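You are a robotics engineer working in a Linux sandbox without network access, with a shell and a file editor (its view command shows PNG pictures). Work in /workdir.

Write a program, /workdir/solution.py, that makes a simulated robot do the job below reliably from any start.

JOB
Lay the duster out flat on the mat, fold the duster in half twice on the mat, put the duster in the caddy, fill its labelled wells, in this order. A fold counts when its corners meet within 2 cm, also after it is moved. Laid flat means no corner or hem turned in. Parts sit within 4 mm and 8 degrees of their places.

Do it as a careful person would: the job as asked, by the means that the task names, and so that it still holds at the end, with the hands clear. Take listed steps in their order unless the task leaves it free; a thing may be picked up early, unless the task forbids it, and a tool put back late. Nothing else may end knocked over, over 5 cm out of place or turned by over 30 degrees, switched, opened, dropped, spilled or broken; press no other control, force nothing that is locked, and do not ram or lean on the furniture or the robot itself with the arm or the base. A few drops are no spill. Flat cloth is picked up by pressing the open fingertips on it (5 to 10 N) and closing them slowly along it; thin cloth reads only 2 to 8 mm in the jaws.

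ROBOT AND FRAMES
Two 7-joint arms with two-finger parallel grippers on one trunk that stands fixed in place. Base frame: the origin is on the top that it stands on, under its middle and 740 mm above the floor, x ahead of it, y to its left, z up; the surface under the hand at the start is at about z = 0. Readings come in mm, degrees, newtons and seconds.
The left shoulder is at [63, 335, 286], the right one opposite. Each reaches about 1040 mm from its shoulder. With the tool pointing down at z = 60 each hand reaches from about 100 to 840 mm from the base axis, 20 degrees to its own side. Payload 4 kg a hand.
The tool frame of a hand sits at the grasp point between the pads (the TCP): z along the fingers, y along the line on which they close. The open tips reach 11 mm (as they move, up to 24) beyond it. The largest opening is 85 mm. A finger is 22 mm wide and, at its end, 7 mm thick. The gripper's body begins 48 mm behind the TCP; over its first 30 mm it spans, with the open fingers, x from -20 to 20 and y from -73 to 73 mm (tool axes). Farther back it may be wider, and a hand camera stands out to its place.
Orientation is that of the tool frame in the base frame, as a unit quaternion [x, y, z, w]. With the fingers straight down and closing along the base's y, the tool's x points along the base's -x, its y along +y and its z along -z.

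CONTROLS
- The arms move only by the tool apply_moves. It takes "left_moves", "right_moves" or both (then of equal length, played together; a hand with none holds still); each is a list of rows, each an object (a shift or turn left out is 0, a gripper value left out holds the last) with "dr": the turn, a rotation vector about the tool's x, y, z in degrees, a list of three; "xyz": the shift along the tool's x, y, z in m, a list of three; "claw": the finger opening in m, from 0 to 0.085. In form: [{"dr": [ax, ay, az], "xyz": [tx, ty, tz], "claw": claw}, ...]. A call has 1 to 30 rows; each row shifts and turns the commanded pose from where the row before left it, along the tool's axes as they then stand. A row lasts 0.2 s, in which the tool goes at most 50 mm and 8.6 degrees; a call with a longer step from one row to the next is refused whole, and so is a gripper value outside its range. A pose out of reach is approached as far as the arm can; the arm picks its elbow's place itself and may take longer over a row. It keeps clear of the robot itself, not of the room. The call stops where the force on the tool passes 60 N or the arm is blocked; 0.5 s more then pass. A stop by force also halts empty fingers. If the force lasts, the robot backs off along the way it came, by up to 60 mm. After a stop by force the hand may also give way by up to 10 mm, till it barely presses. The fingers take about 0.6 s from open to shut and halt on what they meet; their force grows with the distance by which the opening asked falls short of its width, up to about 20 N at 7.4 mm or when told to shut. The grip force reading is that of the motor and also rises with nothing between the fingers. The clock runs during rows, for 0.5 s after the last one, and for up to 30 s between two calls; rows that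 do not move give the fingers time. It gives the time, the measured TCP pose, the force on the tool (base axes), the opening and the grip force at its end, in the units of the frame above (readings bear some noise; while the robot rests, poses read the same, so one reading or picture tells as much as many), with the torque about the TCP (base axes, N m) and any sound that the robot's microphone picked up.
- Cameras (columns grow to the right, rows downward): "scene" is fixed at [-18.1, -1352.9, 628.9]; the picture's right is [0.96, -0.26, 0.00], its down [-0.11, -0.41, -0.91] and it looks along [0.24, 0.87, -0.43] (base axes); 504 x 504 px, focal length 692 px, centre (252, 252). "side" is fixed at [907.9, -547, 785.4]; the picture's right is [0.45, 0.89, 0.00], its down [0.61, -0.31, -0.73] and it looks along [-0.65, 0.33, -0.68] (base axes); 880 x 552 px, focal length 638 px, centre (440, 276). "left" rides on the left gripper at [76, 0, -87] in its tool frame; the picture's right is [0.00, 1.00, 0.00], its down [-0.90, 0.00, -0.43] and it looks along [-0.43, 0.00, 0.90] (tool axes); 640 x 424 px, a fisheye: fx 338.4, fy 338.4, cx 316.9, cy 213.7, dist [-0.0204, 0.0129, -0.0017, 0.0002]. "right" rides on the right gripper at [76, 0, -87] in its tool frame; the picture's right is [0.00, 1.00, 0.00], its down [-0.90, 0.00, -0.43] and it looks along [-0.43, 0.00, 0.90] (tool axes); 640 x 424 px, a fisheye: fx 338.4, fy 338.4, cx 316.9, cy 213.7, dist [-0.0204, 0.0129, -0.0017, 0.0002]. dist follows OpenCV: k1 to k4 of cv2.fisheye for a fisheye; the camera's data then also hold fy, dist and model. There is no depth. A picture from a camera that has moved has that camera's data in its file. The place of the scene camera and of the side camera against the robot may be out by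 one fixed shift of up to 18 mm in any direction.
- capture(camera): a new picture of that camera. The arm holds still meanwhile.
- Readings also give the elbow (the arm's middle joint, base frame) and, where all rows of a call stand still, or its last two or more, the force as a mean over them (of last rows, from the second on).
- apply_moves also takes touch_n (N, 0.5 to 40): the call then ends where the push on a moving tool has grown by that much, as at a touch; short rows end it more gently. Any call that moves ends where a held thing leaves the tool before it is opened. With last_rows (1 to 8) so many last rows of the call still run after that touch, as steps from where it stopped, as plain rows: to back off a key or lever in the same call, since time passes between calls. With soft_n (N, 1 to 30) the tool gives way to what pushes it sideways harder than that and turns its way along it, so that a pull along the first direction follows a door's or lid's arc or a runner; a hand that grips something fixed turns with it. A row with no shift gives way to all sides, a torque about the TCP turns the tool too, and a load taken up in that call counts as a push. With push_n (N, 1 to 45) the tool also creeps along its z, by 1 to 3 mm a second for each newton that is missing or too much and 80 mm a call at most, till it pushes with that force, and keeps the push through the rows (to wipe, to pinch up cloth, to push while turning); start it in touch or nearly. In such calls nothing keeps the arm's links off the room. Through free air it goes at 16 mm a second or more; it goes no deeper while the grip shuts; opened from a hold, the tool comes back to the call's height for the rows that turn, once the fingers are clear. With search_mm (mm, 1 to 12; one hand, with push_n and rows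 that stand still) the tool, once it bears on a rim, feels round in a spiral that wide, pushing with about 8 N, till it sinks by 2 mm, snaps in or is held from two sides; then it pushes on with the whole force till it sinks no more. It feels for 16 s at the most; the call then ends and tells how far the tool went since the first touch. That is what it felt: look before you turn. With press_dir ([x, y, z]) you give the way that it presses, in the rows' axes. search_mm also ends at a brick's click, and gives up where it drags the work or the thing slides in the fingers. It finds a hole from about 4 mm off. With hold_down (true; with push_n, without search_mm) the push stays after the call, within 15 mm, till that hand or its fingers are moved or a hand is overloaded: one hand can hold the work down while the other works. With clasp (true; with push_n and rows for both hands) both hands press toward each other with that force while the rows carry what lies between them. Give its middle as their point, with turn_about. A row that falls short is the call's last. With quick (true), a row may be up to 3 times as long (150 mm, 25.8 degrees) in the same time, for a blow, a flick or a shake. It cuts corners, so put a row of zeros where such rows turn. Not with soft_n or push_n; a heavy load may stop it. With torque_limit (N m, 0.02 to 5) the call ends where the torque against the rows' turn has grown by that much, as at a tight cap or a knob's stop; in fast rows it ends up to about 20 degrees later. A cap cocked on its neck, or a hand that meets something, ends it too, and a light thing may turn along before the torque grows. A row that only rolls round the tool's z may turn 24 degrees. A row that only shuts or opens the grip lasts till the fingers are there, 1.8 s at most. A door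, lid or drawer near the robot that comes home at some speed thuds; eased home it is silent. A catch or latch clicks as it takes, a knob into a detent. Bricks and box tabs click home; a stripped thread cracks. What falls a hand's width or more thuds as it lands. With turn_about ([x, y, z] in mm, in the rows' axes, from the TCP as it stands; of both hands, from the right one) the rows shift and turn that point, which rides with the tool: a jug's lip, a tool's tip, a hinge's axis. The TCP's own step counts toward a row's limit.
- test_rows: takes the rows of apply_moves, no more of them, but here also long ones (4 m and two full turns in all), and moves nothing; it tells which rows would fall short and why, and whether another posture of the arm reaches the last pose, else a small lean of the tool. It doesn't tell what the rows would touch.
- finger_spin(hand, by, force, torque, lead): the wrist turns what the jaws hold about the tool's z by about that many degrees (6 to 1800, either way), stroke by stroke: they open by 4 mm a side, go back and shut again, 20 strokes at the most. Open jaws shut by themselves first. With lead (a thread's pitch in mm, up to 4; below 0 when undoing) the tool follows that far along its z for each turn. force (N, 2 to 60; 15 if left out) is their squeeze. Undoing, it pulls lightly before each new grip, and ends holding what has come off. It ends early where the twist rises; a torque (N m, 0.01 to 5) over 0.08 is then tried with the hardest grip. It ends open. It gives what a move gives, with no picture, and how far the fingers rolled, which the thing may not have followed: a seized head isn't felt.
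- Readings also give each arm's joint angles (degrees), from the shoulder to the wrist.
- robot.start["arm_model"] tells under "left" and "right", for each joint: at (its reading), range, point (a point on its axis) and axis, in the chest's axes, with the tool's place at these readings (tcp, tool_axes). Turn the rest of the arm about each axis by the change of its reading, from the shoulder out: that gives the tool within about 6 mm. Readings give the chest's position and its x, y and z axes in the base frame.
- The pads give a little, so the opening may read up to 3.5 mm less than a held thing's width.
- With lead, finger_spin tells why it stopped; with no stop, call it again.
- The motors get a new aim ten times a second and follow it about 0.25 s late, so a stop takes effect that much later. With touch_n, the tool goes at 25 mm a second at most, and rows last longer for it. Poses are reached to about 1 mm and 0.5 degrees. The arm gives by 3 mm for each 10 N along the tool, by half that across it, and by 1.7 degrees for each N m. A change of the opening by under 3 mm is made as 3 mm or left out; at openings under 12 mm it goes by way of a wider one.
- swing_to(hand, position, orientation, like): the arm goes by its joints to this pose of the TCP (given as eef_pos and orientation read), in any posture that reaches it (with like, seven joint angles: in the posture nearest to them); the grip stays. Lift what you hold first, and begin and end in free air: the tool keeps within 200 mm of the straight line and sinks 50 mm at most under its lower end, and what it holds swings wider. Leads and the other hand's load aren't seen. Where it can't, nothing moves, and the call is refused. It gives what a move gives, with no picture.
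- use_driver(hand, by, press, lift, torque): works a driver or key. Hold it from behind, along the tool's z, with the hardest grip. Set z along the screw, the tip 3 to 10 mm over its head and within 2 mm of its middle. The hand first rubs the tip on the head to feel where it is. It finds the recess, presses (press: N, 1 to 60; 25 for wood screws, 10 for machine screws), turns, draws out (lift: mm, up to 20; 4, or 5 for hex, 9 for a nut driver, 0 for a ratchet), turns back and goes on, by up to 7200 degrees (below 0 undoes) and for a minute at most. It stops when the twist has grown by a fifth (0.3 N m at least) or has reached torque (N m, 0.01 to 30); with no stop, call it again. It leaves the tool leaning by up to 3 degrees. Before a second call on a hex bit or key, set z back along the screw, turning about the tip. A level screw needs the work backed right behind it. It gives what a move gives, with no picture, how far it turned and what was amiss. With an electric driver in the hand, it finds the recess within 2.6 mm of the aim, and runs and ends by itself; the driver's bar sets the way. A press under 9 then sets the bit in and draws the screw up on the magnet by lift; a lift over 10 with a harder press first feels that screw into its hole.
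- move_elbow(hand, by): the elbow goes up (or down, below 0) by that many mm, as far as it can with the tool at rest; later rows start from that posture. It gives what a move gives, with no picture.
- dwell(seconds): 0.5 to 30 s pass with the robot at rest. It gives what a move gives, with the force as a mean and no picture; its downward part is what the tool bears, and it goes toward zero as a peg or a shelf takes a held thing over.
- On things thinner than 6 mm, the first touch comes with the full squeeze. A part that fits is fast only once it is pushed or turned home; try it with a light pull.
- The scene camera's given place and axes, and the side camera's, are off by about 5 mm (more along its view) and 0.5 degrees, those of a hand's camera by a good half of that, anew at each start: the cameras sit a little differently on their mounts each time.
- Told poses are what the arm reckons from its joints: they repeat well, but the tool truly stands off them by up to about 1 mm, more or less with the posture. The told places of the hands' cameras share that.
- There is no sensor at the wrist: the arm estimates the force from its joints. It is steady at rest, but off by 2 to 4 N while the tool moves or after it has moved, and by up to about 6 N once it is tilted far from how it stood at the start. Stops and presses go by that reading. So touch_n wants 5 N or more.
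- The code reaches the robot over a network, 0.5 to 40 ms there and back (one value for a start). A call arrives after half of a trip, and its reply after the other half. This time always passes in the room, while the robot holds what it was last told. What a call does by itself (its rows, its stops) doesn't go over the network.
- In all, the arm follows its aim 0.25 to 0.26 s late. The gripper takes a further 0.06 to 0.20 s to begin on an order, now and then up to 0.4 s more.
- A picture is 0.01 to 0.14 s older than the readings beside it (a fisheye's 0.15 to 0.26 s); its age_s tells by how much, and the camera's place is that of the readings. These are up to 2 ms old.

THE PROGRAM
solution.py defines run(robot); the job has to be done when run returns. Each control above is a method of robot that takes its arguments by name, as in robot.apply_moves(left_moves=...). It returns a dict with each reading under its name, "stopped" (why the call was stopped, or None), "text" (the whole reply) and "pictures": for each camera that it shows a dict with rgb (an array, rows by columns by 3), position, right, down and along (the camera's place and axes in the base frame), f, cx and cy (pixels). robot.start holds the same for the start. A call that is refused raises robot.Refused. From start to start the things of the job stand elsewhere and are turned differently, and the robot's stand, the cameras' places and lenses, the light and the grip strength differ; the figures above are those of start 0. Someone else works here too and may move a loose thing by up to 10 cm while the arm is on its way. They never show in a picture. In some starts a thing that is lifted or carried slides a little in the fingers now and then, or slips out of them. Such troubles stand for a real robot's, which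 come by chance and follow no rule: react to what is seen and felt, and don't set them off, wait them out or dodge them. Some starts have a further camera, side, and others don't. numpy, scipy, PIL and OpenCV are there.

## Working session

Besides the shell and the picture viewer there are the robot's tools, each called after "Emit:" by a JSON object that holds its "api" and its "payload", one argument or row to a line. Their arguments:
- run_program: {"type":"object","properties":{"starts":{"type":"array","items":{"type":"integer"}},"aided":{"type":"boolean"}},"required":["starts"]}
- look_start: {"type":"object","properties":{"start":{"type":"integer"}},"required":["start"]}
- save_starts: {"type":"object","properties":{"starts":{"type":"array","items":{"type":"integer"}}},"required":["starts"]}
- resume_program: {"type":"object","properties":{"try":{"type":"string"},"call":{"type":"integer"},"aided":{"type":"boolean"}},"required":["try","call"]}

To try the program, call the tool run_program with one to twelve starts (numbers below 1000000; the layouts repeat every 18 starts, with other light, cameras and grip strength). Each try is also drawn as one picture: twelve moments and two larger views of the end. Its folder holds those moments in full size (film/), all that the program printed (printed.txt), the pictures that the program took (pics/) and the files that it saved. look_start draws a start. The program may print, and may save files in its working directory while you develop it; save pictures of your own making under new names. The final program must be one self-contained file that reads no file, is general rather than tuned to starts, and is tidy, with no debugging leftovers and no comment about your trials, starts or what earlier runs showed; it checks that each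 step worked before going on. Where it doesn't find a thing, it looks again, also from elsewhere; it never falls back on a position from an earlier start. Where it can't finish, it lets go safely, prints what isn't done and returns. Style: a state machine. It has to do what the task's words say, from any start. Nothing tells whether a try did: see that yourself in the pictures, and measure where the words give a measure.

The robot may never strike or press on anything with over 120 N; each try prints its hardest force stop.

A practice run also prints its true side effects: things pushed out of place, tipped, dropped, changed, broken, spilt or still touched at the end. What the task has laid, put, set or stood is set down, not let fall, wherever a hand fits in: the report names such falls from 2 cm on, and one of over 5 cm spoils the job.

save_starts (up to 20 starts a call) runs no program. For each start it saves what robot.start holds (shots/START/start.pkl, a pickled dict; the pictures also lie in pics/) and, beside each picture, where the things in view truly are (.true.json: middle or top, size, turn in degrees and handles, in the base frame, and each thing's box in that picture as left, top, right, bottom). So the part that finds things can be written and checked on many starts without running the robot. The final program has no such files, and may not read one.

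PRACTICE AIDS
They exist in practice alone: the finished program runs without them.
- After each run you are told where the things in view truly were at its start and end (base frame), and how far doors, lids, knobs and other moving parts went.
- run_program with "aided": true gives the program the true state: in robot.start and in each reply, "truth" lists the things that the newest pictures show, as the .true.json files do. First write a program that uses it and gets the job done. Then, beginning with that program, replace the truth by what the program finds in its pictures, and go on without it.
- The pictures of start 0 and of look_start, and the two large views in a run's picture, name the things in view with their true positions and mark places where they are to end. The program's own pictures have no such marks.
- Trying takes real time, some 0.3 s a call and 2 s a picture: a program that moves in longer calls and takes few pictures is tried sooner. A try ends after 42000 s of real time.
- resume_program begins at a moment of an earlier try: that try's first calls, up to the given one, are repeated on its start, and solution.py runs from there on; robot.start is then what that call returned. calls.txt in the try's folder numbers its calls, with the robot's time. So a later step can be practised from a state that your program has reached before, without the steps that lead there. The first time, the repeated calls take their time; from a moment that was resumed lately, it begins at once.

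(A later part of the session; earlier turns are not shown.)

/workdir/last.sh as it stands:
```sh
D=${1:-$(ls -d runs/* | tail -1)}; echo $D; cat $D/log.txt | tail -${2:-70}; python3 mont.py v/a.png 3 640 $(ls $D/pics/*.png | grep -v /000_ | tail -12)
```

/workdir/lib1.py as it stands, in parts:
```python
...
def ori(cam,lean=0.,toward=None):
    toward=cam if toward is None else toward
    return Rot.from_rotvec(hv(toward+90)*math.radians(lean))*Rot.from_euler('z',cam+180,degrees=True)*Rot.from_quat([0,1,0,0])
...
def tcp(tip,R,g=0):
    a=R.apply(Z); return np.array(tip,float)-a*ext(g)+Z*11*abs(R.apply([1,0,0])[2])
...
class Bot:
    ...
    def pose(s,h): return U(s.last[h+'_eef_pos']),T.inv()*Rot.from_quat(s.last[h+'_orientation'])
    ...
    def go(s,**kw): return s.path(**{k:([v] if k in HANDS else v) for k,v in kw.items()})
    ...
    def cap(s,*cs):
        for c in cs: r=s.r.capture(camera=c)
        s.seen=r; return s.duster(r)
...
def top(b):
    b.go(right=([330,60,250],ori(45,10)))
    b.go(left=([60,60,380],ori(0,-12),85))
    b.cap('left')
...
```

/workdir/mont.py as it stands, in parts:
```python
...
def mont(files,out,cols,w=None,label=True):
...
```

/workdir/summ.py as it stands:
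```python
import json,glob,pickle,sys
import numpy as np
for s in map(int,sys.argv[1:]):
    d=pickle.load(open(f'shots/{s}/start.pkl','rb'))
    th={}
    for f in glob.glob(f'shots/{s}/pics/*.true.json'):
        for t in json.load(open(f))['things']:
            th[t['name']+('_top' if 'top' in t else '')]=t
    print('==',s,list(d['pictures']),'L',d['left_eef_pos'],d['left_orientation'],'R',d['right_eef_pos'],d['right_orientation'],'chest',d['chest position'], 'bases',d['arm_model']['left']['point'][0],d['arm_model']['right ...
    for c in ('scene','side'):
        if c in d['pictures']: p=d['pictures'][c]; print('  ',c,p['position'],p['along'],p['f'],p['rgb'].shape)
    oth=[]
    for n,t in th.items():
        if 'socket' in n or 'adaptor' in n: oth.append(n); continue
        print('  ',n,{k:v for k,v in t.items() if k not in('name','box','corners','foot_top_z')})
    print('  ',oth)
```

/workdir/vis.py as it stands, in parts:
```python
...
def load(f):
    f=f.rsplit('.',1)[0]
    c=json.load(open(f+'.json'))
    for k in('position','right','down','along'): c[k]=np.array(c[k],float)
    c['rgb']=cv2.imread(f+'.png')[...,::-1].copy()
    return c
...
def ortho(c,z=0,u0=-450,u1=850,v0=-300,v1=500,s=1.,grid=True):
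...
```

View /workdir/start0/pics/000_side.png

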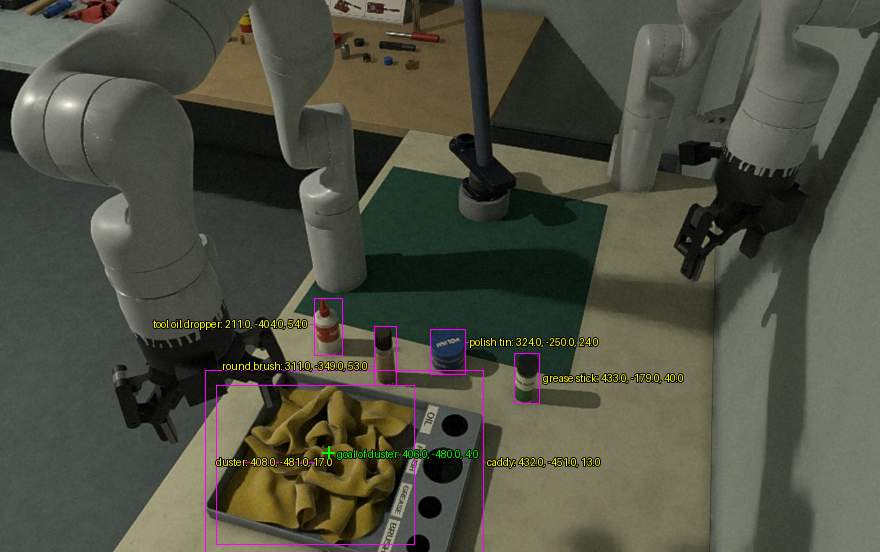

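View /workdir/runs/009_start4/film.png

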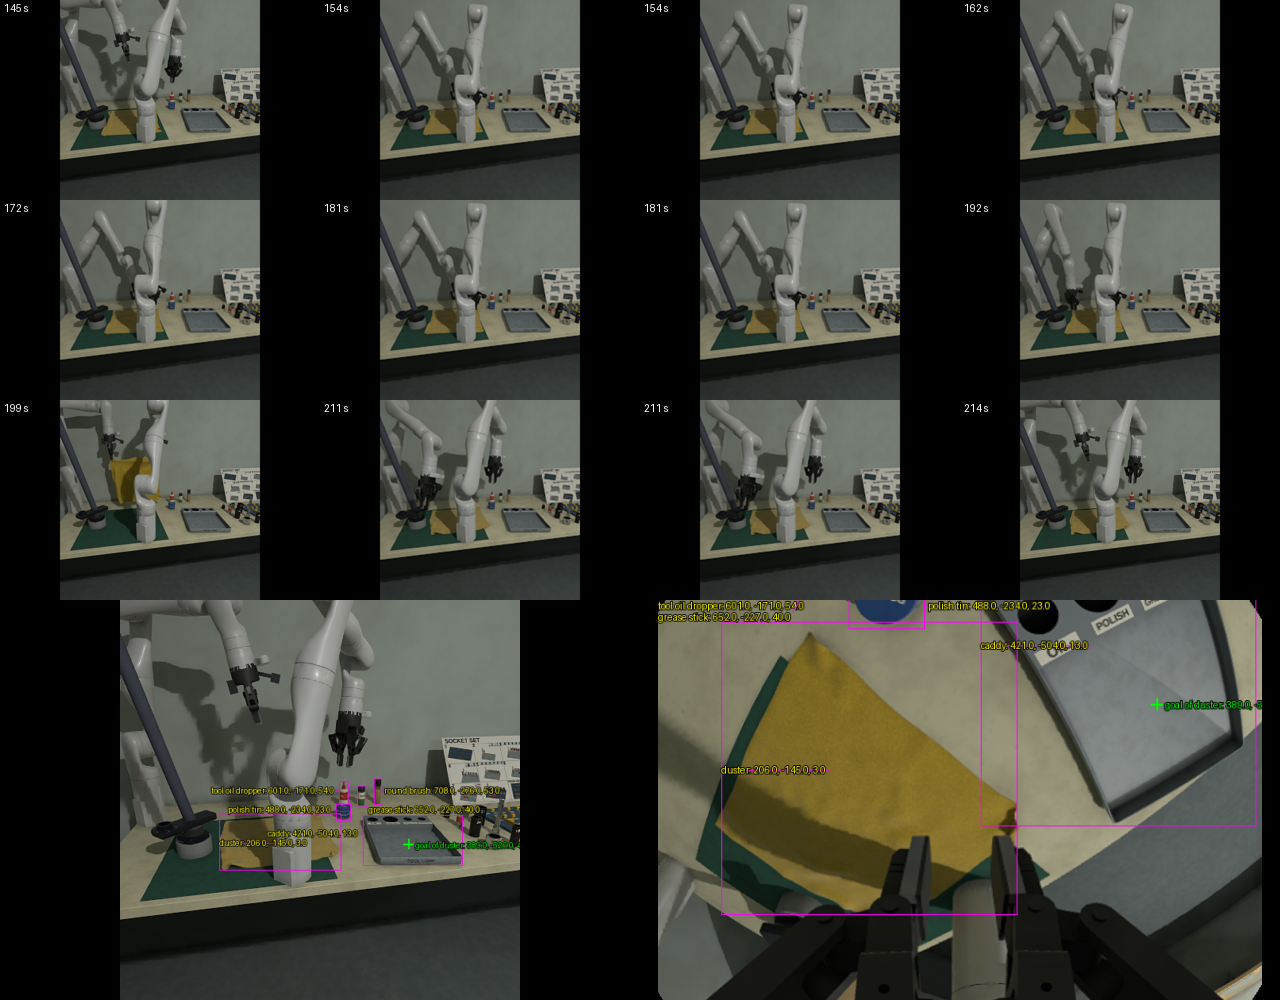

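```bash
cd /workdir && python3 summ.py 0 4 && cat runs/009_start4/log.txt | tail -30; cat runs/009_start4/printed.txt; nproc; free -g
```

```text
== 0 ['scene', 'right', 'left', 'side'] L [543.2, -6.2, 289.9] [0.0, 1.0, 0.0, 0.0] R [468.8, -579.8, 261.8] [0.0, 1.0, 0.0, 0.001] chest [-0.1, -0.2, 285.9] bases [60.0, 330.0, -128.3] [60.0, -330.0, -128.3]
   scene [  -18.1 -1352.9   628.9] [ 0.2397  0.8727 -0.4253] 692.4 (504, 504, 3)
   side [ 907.9 -547.   785.4] [-0.6515  0.3277 -0.6842] 638.5 (552, 880, 3)
   duster {'centre': [408.0, -481.0, 17.0], 'top_z': 55.0, 'own_corners': [[263.0, -501.0, 12.0], [415.0, -634.0, 5.0], [525.0, -516.0, 5.0], [384.0, -338.0, 5.0]], 'lies_open': 0.34}
   mat_top {'top': [110.0, -103.0, 2.0], 'size': [464.0, 464.0], 'yaw': 45.0}
   caddy_top {'top': [406.0, -480.0, 4.0], 'size': [224.0, 224.0], 'yaw': 48.0}
   caddy {'centre': [432.0, -451.0, 13.0], 'size': [232.0, 310.0, 26.0], 'yaw': -42.0, 'tilt': 0}
   tool oil dropper {'centre': [211.0, -404.0, 54.0], 'size': [35.0, 35.0, 108.0], 'yaw': 60.0, 'tilt': 0}
   polish tin {'centre': [324.0, -250.0, 24.0], 'size': [52.0, 52.0, 46.0], 'yaw': -98.0, 'tilt': 3}
   grease stick {'centre': [433.0, -179.0, 40.0], 'size': [30.0, 30.0, 80.0], 'yaw': -55.0, 'tilt': 0}
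   round brush {'centre': [311.0, -349.0, 53.0], 'size': [26.0, 26.0, 106.0], 'yaw': -49.0, 'tilt': 0}
   ['deep twenty-four socket', 'spark plug socket', 'short thirty-two socket', 'tall socket extension', 'deep eighteen socket', 'drive adaptor', 'deep twenty-seven socket', 'short twenty-four socket']
== 4 ['scene', 'right', 'left', 'side'] L [451.3, -87.3, 250.4] [0.0, 1.0, 0.0, 0.0] R [444.2, -561.5, 302.0] [0.0, 1.0, 0.001, 0.0] chest [-0.1, 0.0, 285.9] bases [60.0, 330.0, -128.3] [60.0, -330.0, -128.3]
   scene [-491.4 -783.3  456. ] [ 0.7844  0.5238 -0.3322] 401.4 (504, 504, 3)
   side [1014.3 -577.9  665. ] [-0.7909  0.241  -0.5624] 758.3 (552, 880, 3)
   duster {'centre': [393.0, -526.0, 17.0], 'top_z': 55.0, 'own_corners': [[247.0, -512.0, 12.0], [364.0, -676.0, 5.0], [498.0, -587.0, 5.0], [402.0, -381.0, 5.0]], 'lies_open': 0.34}
   mat_top {'top': [110.0, -103.0, 2.0], 'size': [464.0, 464.0], 'yaw': 45.0}
   caddy_top {'top': [391.0, -525.0, 4.0], 'size': [224.0, 224.0], 'yaw': 34.0}
   caddy {'centre': [423.0, -503.0, 13.0], 'size': [232.0, 310.0, 26.0], 'yaw': -56.0, 'tilt': 0}
   tool oil dropper {'centre': [174.0, -436.0, 54.0], 'size': [35.0, 35.0, 108.0], 'yaw': -32.0, 'tilt': 0}
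   polish tin {'centre': [396.0, -254.0, 23.0], 'size': [52.0, 52.0, 46.0], 'yaw': 71.0, 'tilt': 0}
   grease stick {'centre': [266.0, -404.0, 40.0], 'size': [30.0, 30.0, 80.0], 'yaw': 110.0, 'tilt': 0}
   round brush {'centre': [287.0, -322.0, 53.0], 'size': [26.0, 26.0, 106.0], 'yaw': -50.0, 'tilt': 0}
   ['deep twenty-four socket', 'spark plug socket', 'short thirty-two socket', 'tall socket extension', 'deep eighteen socket', 'drive adaptor', 'deep twenty-seven socket', 'short twenty-four socket']
t=183.8 rt=1 r [240.6 159.6 149.6] F=[-0.2, -1.3, 0.4] gap=30.0 g=0.1 J=[  18   22  -12  113    6   46 -122] elb=[200 -63 678] 
t=186.1 rt=1 l [-60.4 210.  150.2] F=[-0.4, 0.2, 0.0] gap=29.7 g=0.0 J=[ 66  11  11 128  -3  41 -54] elb=[-262  245  698] 
t=187.6 rt=2 r [238.9 163.7  29.5] F=[0.2, -0.6, 0.1] gap=30.0 g=0.0 J=[  22   37   -8  119   12   25 -129] elb=[229  33 624] 
t=190.1 rt=8 r [229.5 154.2  27.7] F=[2.2, -0.5, 5.2] gap=3.1 g=3.1 J=[  23   36   -7  122   12   23 -130] elb=[222  31 627] 
   duster [70.  37.5  4. ] own [[226, -158, 5], [230, 155, 3], [-81, 228, 3], [-72, -122, 3]] open 0.9 top 23.0 {}
   duster [70.  37.5  4. ] own [[226, -158, 5], [230, 155, 3], [-81, 228, 3], [-72, -122, 3]] open 0.9 top 23.0 {}
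t=191.7 rt=7 l [-72.1 219.3  29.5] F=[-0.1, 0.4, 1.3] gap=29.7 g=0.1 J=[ 59  31   4 138 -10  11 -45] elb=[-132  225  647] 
t=194.2 rt=11 l [-61.7 209.   27.7] F=[0.3, 2.6, 6.5] gap=1.7 g=24.8 J=[ 61  32   4 136 -11  12 -46] elb=[-128  217  644] 
   duster [68.6 37.5  5. ] own [[226, -158, 5], [230, 155, 3], [-62, 208, 3], [-72, -122, 3]] open 0.9 top 23.0 {}
   duster [68.6 37.5  5. ] own [[226, -158, 5], [230, 155, 3], [-62, 208, 3], [-72, -122, 3]] open 0.9 top 23.0 {}
t=199.2 rt=19 l [-58.4 290.2 384.8] F=[2.8, -2.8, 0.7] gap=1.7 g=25.0 J=[61 -5 18 97  2 88  2] elb=[-373  286  705] 
t=199.2 rt=19 r [257.2 289.3 384.1] F=[-3.5, 2.9, 0.6] gap=2.5 g=24.7 J=[ 18  29 -22  56  10  97 -81] elb=[221 -21 656] 
   duster [108.2 283.5 218. ] own [[296, 265, 49], [256, 291, 359], [-58, 290, 360], [-34, 280, 34]] open 0.13 top 379.0 {}
t=202.7 rt=14 l [-68.8  40.  166.4] F=[5.0, -4.3, 0.2] gap=1.7 g=24.7 J=[ 75  26   3 106 -18  64  18] elb=[-180  185  665] 
t=202.7 rt=14 r [252.3  40.  166.1] F=[-4.1, 4.5, 0.0] gap=2.0 g=25.0 J=[-10  24 -29 113   5  65 -32] elb=[ 266 -105  672] 
   duster [ 93.3 110.3  48. ] own [[286, 246, 3], [245, 34, 143], [-76, 37, 144], [-65, 269, 2]] open 0.65 top 168.0 {}
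t=205.2 rt=9 l [-74.  -96.1  30.4] F=[5.0, -4.4, 1.2] gap=1.7 g=24.9 J=[ 86  42  -4 106 -23  34  21] elb=[-124   88  596] 
t=205.2 rt=9 r [255.7 -91.1  32.2] F=[-6.5, 5.3, 1.7] gap=2.0 g=24.6 J=[-19  45 -22 126  19  48 -19] elb=[395 -70 583] 
   duster [89.1 41.   5. ] own [[274, 216, 3], [244, -101, 12], [-78, -100, 7], [-80, 221, 4]] open 0.91 top 35.0 {}
t=206.7 rt=5 l [ -87.3 -103.8   29.5] F=[2.5, -0.4, 2.1] gap=25.2 g=0.9 J=[ 88  42  -4 106 -23  34  20] elb=[-129   83  596] 
t=206.7 rt=5 r [267.1 -98.9  31. ] F=[-1.4, 0.8, 0.7] gap=25.2 g=0.1 J=[-20  45 -20 126  20  48 -18] elb=[397 -76 584] 
   duster [97.6 39.6  3. ] own [[276, 220, 3], [252, -105, 14], [-58, -134, 3], [-81, 215, 4]] open 0.97 top 17.0 {}
t=208.1 rt=4 l [-106.1 -126.9   29.8] F=[4.7, 2.3, 5.3] gap=25.2 g=1.5 J=[ 92  43  -4 105 -24  34  16] elb=[-142   66  595] 
t=208.1 rt=4 r [ 288.  -123.1   32. ] F=[-0.9, -0.1, 0.4] gap=24.9 g=0.0 J=[-24  45 -19 125  23  49 -14] elb=[403 -96 586] 
   duster [98.3 37.5  3. ] own [[277, 219, 3], [260, -122, 3], [-59, -134, 3], [-78, 216, 4]] open 0.98 top 18.0 {}
t=209.3 rt=2 l [ -76.6 -117.6  177.3] F=[0.1, 1.7, -1.2] gap=24.9 g=0.0 J=[ 91  29   1  95 -19  58  10] elb=[-195  127  653] 
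t=209.3 rt=2 r [317.7 -92.4 183. ] F=[-0.9, -0.2, 0.5] gap=25.2 g=0.0 J=[-28  27 -26 112  13  78  -5] elb=[ 307 -147  662] 
t=210.9 rt=1 r [329.7  61.  248.9] F=[0.1, -1.1, -0.5] gap=24.9 g=0.0 J=[-18  17 -30 102   6  74 -14] elb=[ 233 -148  690] 
t=213.7 rt=2 l [ 58.6  59.2 379.5] F=[-0.7, 0.1, 1.3] gap=85.1 g=0.0 J=[ 93  11  20  82   2  76 -29] elb=[-281  213  698] 
   duster [97.6 38.2  3. ] own [[277, 219, 3], [258, -120, 13], [-59, -134, 3], [-78, 216, 4]] open 0.98 top 19.0 {}
2
               total        used        free      shared  buff/cache   available
Mem:               3           0           3           0           0           3
Swap:              0           0           0
```

```bash
cd /workdir && ls runs/009_start4/pics | grep png; tail -20 runs/009_start4/calls.txt | cut -c1-150; cat orth.py mont.py; python3 - <<'E'
from vis import *
import glob
fs=sorted(glob.glob('runs/009_start4/pics/*.png'))
c=load(fs[-1]); im=ortho(c,3,-140,320,-180,280,2.,False); cv2.imwrite('v/a.png',im)
E
```

```text
153_left.png
158_right.png
162_left.png
164_scene.png
165_side.png
167_side.png
169_left.png
170_right.png
177_left.png
125 187.6 s apply_moves
126 190.1 s apply_moves
127 190.1 s capture
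128 191.7 s apply_moves
129 194.2 s apply_moves
130 194.2 s capture
131 199.2 s apply_moves
132 199.2 s capture
133 199.2 s capture
134 202.7 s apply_moves
135 202.7 s capture
136 205.2 s apply_moves
137 205.2 s capture
138 205.2 s capture
139 206.7 s apply_moves
140 208.1 s apply_moves
141 209.3 s apply_moves
142 210.9 s apply_moves
143 213.7 s apply_moves
144 213.7 s capture
import sys
from vis import *
from mont import mont
fs=sys.argv[1:]
mont([ortho(load(f),2,-160,340,-200,300,1.5,grid=False) for f in fs],'v/b.png',min(len(fs),2 if len(fs)==4 else 3))
import sys,cv2,numpy as np
def mont(files,out,cols,w=None,label=True):
    ims=[cv2.imread(f) if isinstance(f,str) else f for f in files]
    if w: ims=[cv2.resize(i,(w,int(i.shape[0]*w/i.shape[1])),interpolation=cv2.INTER_AREA) for i in ims]
    H=max(i.shape[0] for i in ims);W=max(i.shape[1] for i in ims)
    rows=(len(ims)+cols-1)//cols
    M=np.zeros((rows*H,cols*W,3),np.uint8)
    for k,i in enumerate(ims):
        r,c=divmod(k,cols); M[r*H:r*H+i.shape[0],c*W:c*W+i.shape[1]]=i
        if label and isinstance(files[k],str): cv2.putText(M,files[k][-34:],(c*W+3,r*H+14),0,0.45,(0,255,255),1)
    cv2.imwrite(out,M)
if __name__=='__main__':
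    mont(sys.argv[4:],sys.argv[1],int(sys.argv[2]),int(sys.argv[3]))
```

View /workdir/v/a.png

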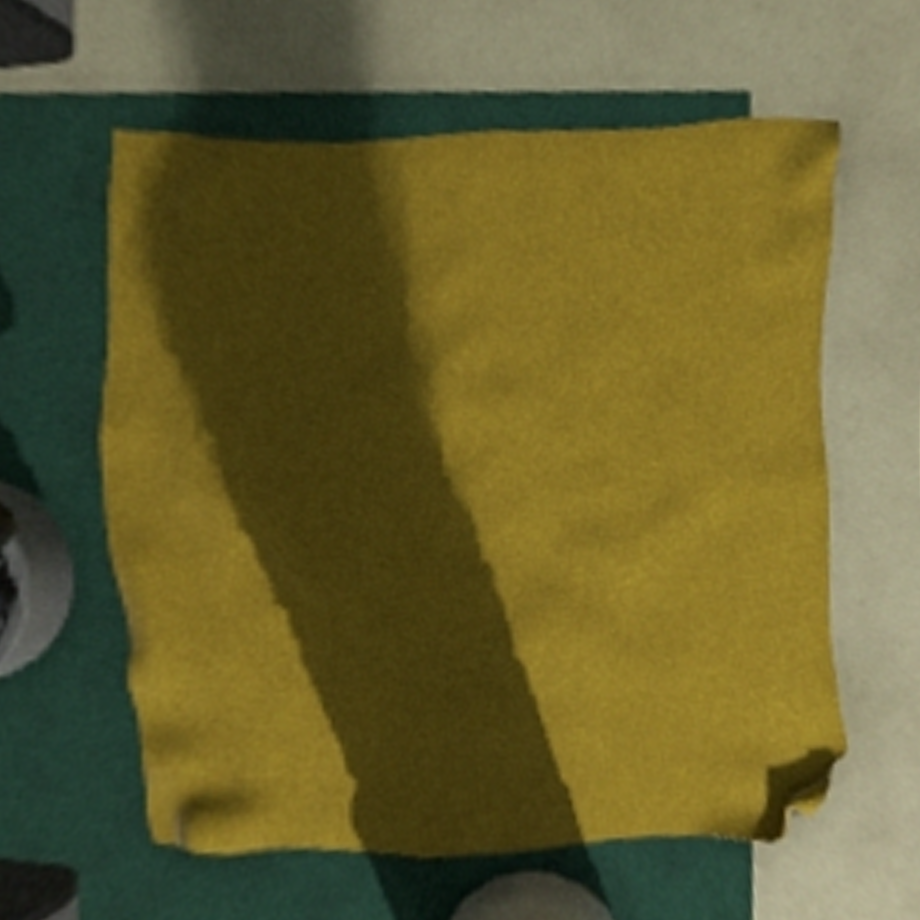

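```bash
cd /workdir && cat > e8.py <<'E'
def run(robot):
    b=Bot(robot)
    RL=ori(-45,15,45);RR=ori(45,35)
    b.go(left=(tcp([-78,-105,14],RL),RL),right=(tcp([228,-105,14],RR),RR),step=20)
    b.cap('left','right')
    b.go(left=(None,None,35),right=(None,None,35),pad=2)
    b.cap('left','right')
    b.go(left=(b.pose('left')[0]+[10,10,80],None,60),right=(b.pose('right')[0]+[10,10,80],None,60))
    b.cap('left','right')
    top(b)
E
cat lib1.py e8.py > solution.py
```

```text
(no output)
```

Emit:
{"api": "resume_program", "payload": {
  "try": "009_start4",
  "call": 135,
  "aided": true
}}

```text
start 4: the program ran to its end; ended at 213 s after 12 calls; force stops 0; side effects: none; picture: runs/010_start4/film.png
truly, at the start (base frame, mm): duster middle [393.0, -526.0, 17.0], its own corners [[247.0, -512.0, 12.0], [364.0, -676.0, 5.0], [498.0, -587.0, 5.0], [402.0, -381.0, 5.0]], 34% lying open; mat top [110.0, -103.0, 2.0], turned 45.0 degrees; caddy top [391.0, -525.0, 4.0], turned 34.0 degrees; caddy middle [423.0, -503.0, 13.0], turned -56.0 degrees; tool oil dropper middle [174.0, -436.0, 54.0], turned -32.0 degrees; polish tin middle [396.0, -254.0, 23.0], turned 71.0 degrees; grease stick middle [266.0, -404.0, 40.0], turned 110.0 degrees; round brush middle [287.0, -322.0, 53.0], turned -50.0 degrees; deep twenty-four socket middle [585.0, -682.0, 33.0], turned -57.0 degrees; spark plug socket middle [641.0, -623.0, 32.0], turned -66.0 degrees; short thirty-two socket middle [524.0, -744.0, 19.0], turned 151.0 degrees; tall socket extension middle [639.0, -740.0, 63.0], turned -75.0 degrees; deep eighteen socket middle [576.0, -797.0, 33.0], turned 165.0 degrees; drive adaptor middle [705.0, -565.0, 20.0], turned -58.0 degrees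; deep twenty-seven socket middle [699.0, -679.0, 33.0], turned -60.0 degrees; short twenty-four socket middle [756.0, -619.0, 19.0], turned 175.0 degrees
truly, at the end (base frame, mm): duster middle [193.0, -135.0, 4.0], its own corners [[449.0, -145.0, 3.0], [191.0, -341.0, 18.0], [-47.0, -131.0, 10.0], [207.0, 112.0, 4.0]], 98% lying open; mat top [110.0, -103.0, 2.0], turned 45.0 degrees; caddy top [389.0, -526.0, 4.0], turned 35.0 degrees; caddy middle [421.0, -504.0, 13.0], turned -55.0 degrees; tool oil dropper middle [601.0, -171.0, 54.0], turned 146.0 degrees; polish tin middle [488.0, -234.0, 23.0], turned 67.0 degrees; grease stick middle [652.0, -227.0, 40.0], turned -96.0 degrees; round brush middle [708.0, -276.0, 53.0], turned 85.0 degrees
```

```bash
cd /workdir && sh last.sh
```

```text
runs/010_start4
t=205.2 rt=11 l [ -79.2 -100.7   35.8] F=[1.7, -1.5, -1.3] gap=1.7 g=25.0 J=[ 88  42  -3 105 -23  36  20] elb=[-130   85  599] 
t=205.2 rt=11 r [242.4 -95.6  38.5] F=[-3.5, 1.5, 0.5] gap=2.0 g=24.5 J=[-18  44 -22 128  19  47 -20] elb=[387 -70 590] 
   duster [81.3 37.5  6. ] own [[269, 210, 2], [231, -105, 19], [-83, -105, 13], [-83, 221, 5]] open 0.92 top 40.0 {}
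t=206.8 rt=5 l [ -79.8 -100.6   34.5] F=[-0.1, 0.6, -1.4] gap=34.7 g=0.1 J=[ 87  42  -3 106 -23  35  20] elb=[-130   85  598] 
t=206.8 rt=5 r [242.7 -94.4  38.6] F=[-1.8, -0.1, 0.7] gap=35.3 g=0.0 J=[-18  44 -22 128  19  47 -20] elb=[387 -70 590] 
   duster [82.  38.2  4. ] own [[269, 210, 3], [224, -111, 18], [-73, -105, 11], [-83, 221, 4]] open 0.93 top 28.0 {}
t=208.7 rt=4 l [-70.2 -90.7 113.7] F=[0.9, 1.3, -0.8] gap=60.8 g=0.0 J=[ 88  33   0 102 -21  48  17] elb=[-168  118  637] 
t=208.7 rt=4 r [252.9 -85.  118.3] F=[-1.3, -0.3, -0.5] gap=59.9 g=0.0 J=[-22  32 -26 124  12  63 -15] elb=[ 331 -113  644] 
   duster [81.3 36.1  4. ] own [[269, 210, 3], [226, -111, 18], [-91, -131, 10], [-83, 221, 4]] open 0.98 top 18.0 {}
t=210.6 rt=1 r [329.3  60.  250.4] F=[-0.3, -1.0, 0.0] gap=59.9 g=0.1 J=[-20  16 -33 102   7  74 -14] elb=[ 233 -153  690] 
t=213.0 rt=2 l [ 59.5  60.5 380.4] F=[-0.5, -0.1, 1.1] gap=85.1 g=0.1 J=[ 90  11  17  82   2  77 -29] elb=[-279  215  698] 
   duster [81.3 36.1  4. ] own [[269, 210, 3], [226, -111, 18], [-91, -131, 10], [-83, 221, 4]] open 0.98 top 18.0 {}
```

View /workdir/v/a.png

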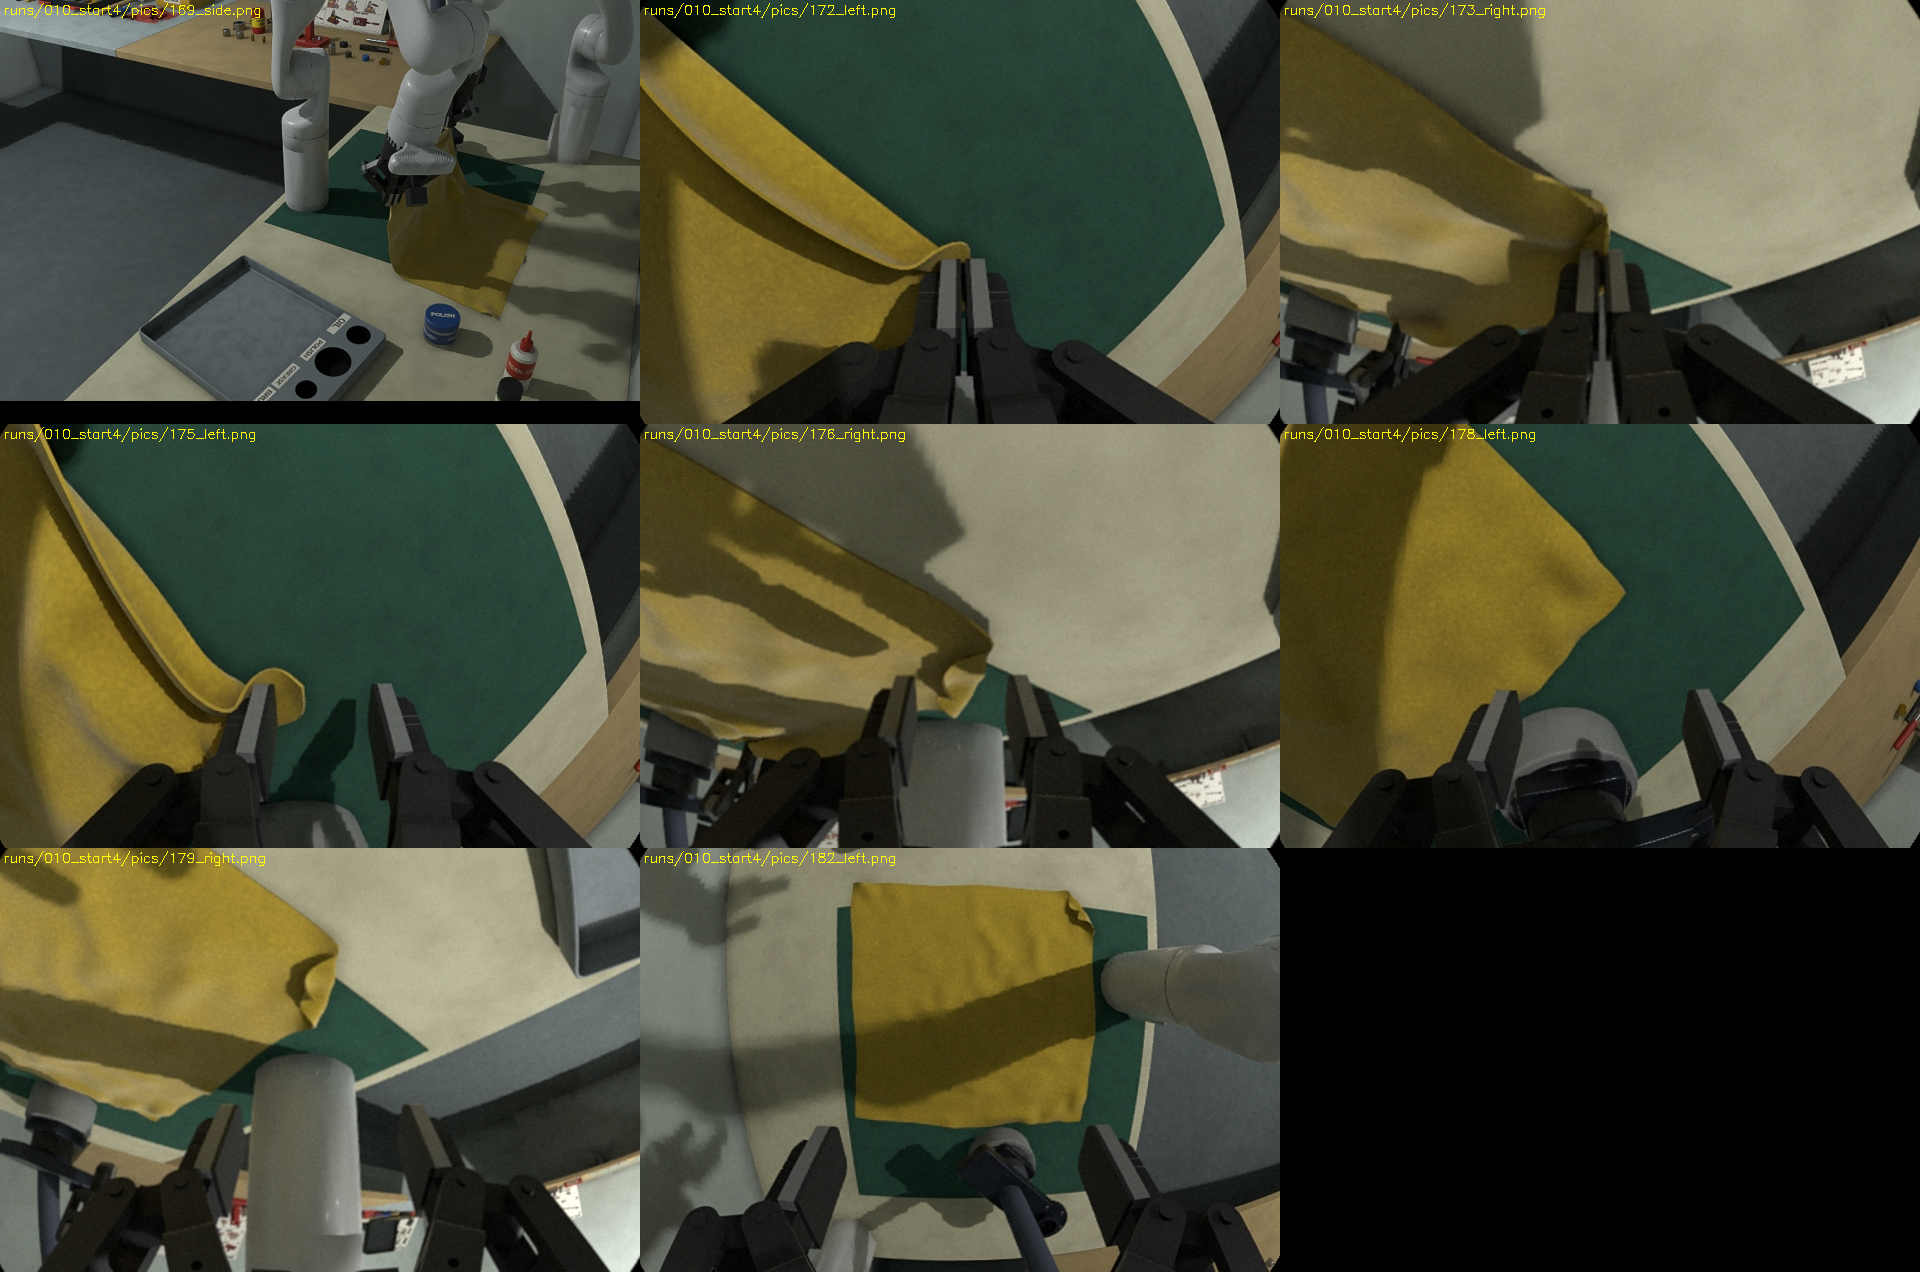

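```bash
cd /workdir && python3 - <<'E'
import cv2,glob
from mont import mont
def crop(f,x,y,w=200,s=3):
    im=cv2.imread(f)[y-w//2:y+w//2,x-w//2:x+w//2]; return cv2.resize(im,None,fx=s,fy=s,interpolation=cv2.INTER_CUBIC)
r='runs/009_start4/pics/';q='runs/010_start4/pics/'
mont([cv2.imread(r+'153_left.png'),crop(r+'158_right.png',320,250),crop(r+'162_left.png',320,250),crop(q+'173_right.png',320,230),crop(q+'176_right.png',320,230),crop(q+'179_right.png',320,130)],'v/a.png',3)
E
```

```text
(no output)
```

View /workdir/v/a.png

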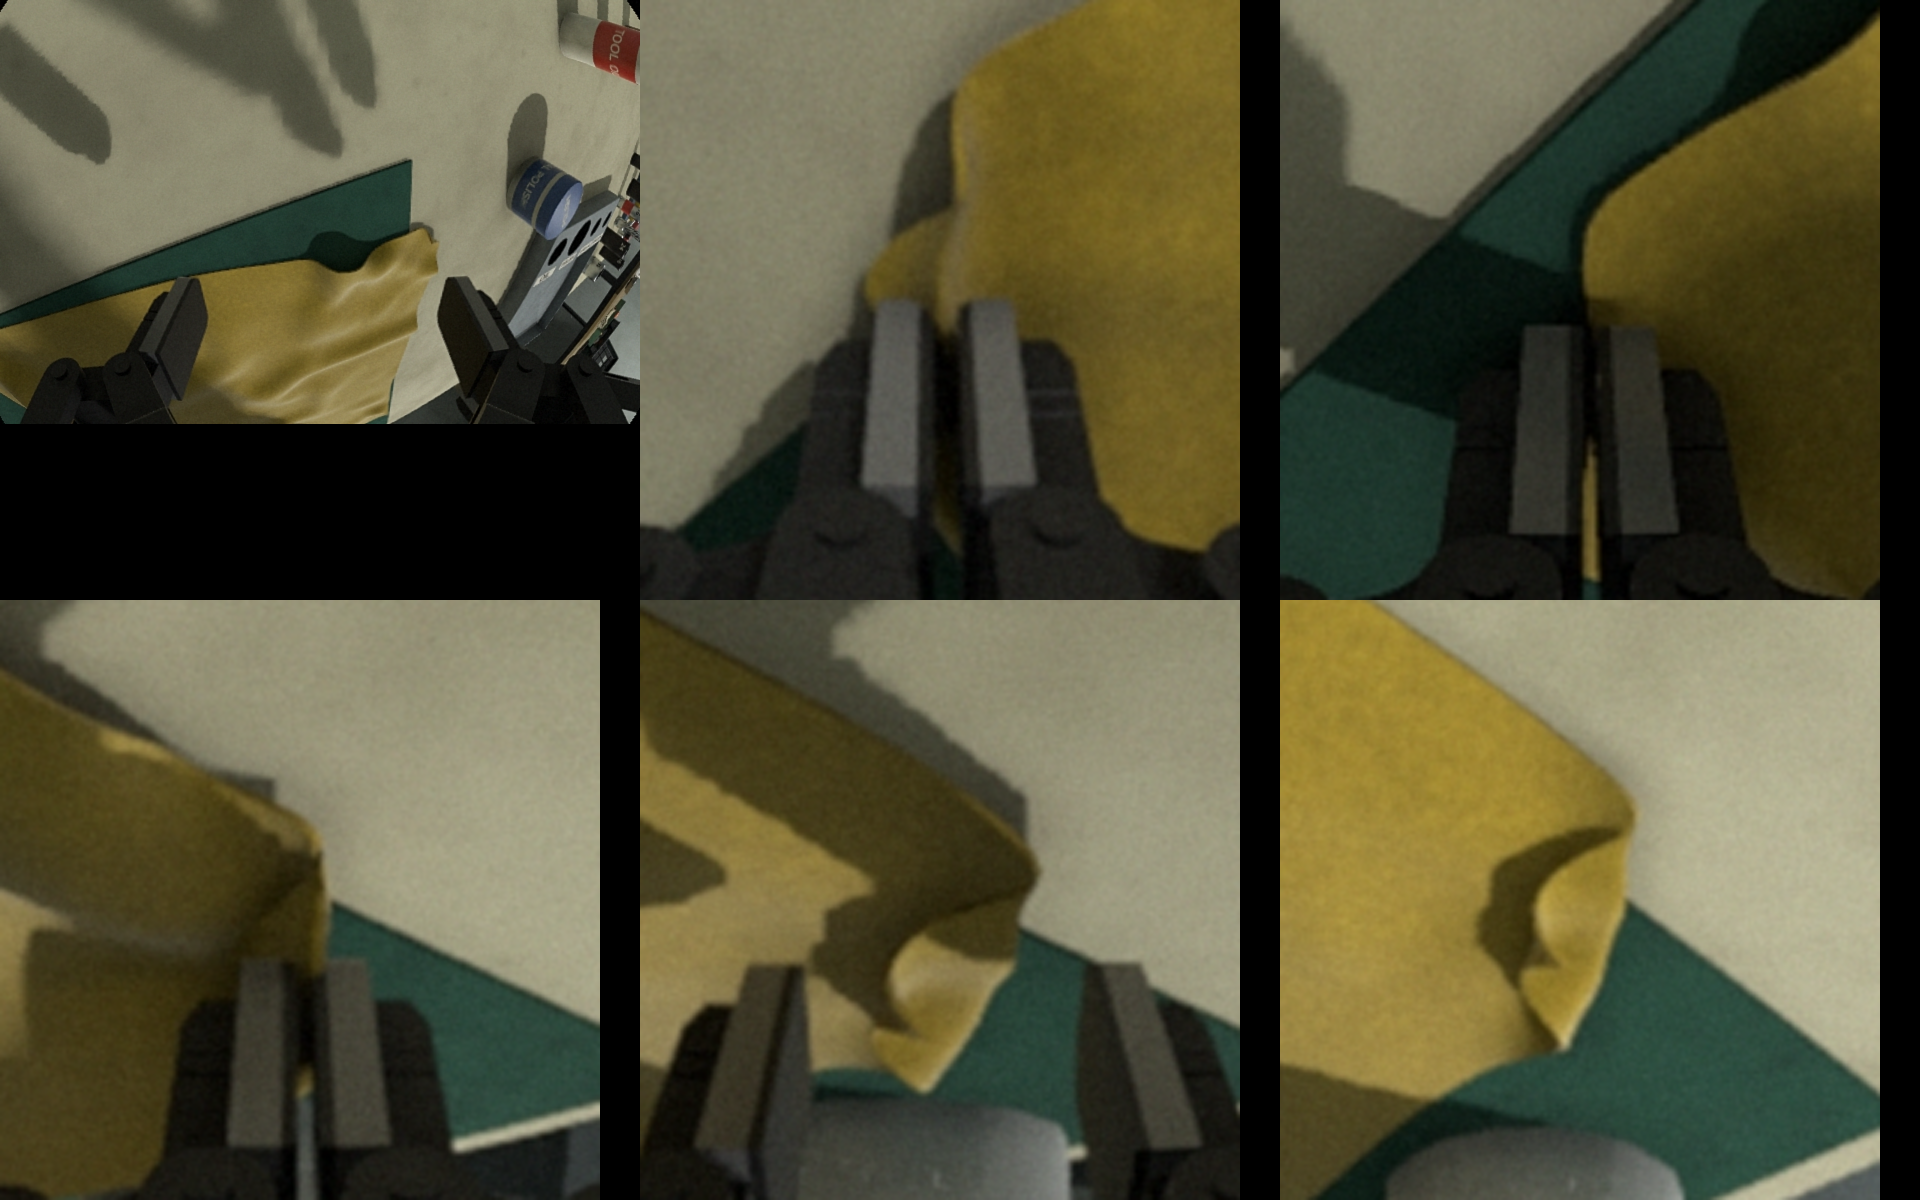

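```bash
cd /workdir && ls runs/005_start4/pics | grep png; sed -n 33,56p runs/005_start4/calls.txt; grep -n "" runs/005_start4/log.txt | sed -n 40,70p | cut -c1-220
```

```text
000_left.png
000_right.png
000_scene.png
000_side.png
052_side.png
055_right.png
060_right.png
062_left.png
067_left.png
070_left.png
071_right.png
072_side.png
33 73.0 s apply_moves
34 74.1 s apply_moves
35 79.4 s apply_moves
36 80.5 s apply_moves
37 82.0 s apply_moves
38 83.3 s apply_moves
39 83.3 s capture
40 89.0 s swing_to
41 89.1 s capture
42 90.9 s apply_moves
43 92.0 s apply_moves
44 99.9 s apply_moves
45 99.9 s capture
46 103.0 s swing_to
47 103.0 s capture
48 104.4 s apply_moves
49 105.3 s apply_moves
50 109.2 s apply_moves
51 109.2 s capture
52 111.3 s apply_moves
53 111.3 s capture
54 111.3 s capture
55 111.3 s capturegrep: runs/005_start4/log.txt: No such file or directory
```

```bash
cd /workdir && python3 - <<'E'
from vis import *
from mont import mont
r='runs/005_start4/pics/'
c=load(r+'055_right.png')
mont([ortho(c,8,340,640,-240,60,2.1,False)[:630,:630],r+'060_right.png',r+'062_left.png',r+'067_left.png',r+'070_left.png',r+'071_right.png'],'v/a.png',3)
E
```

```text
(no output)
```

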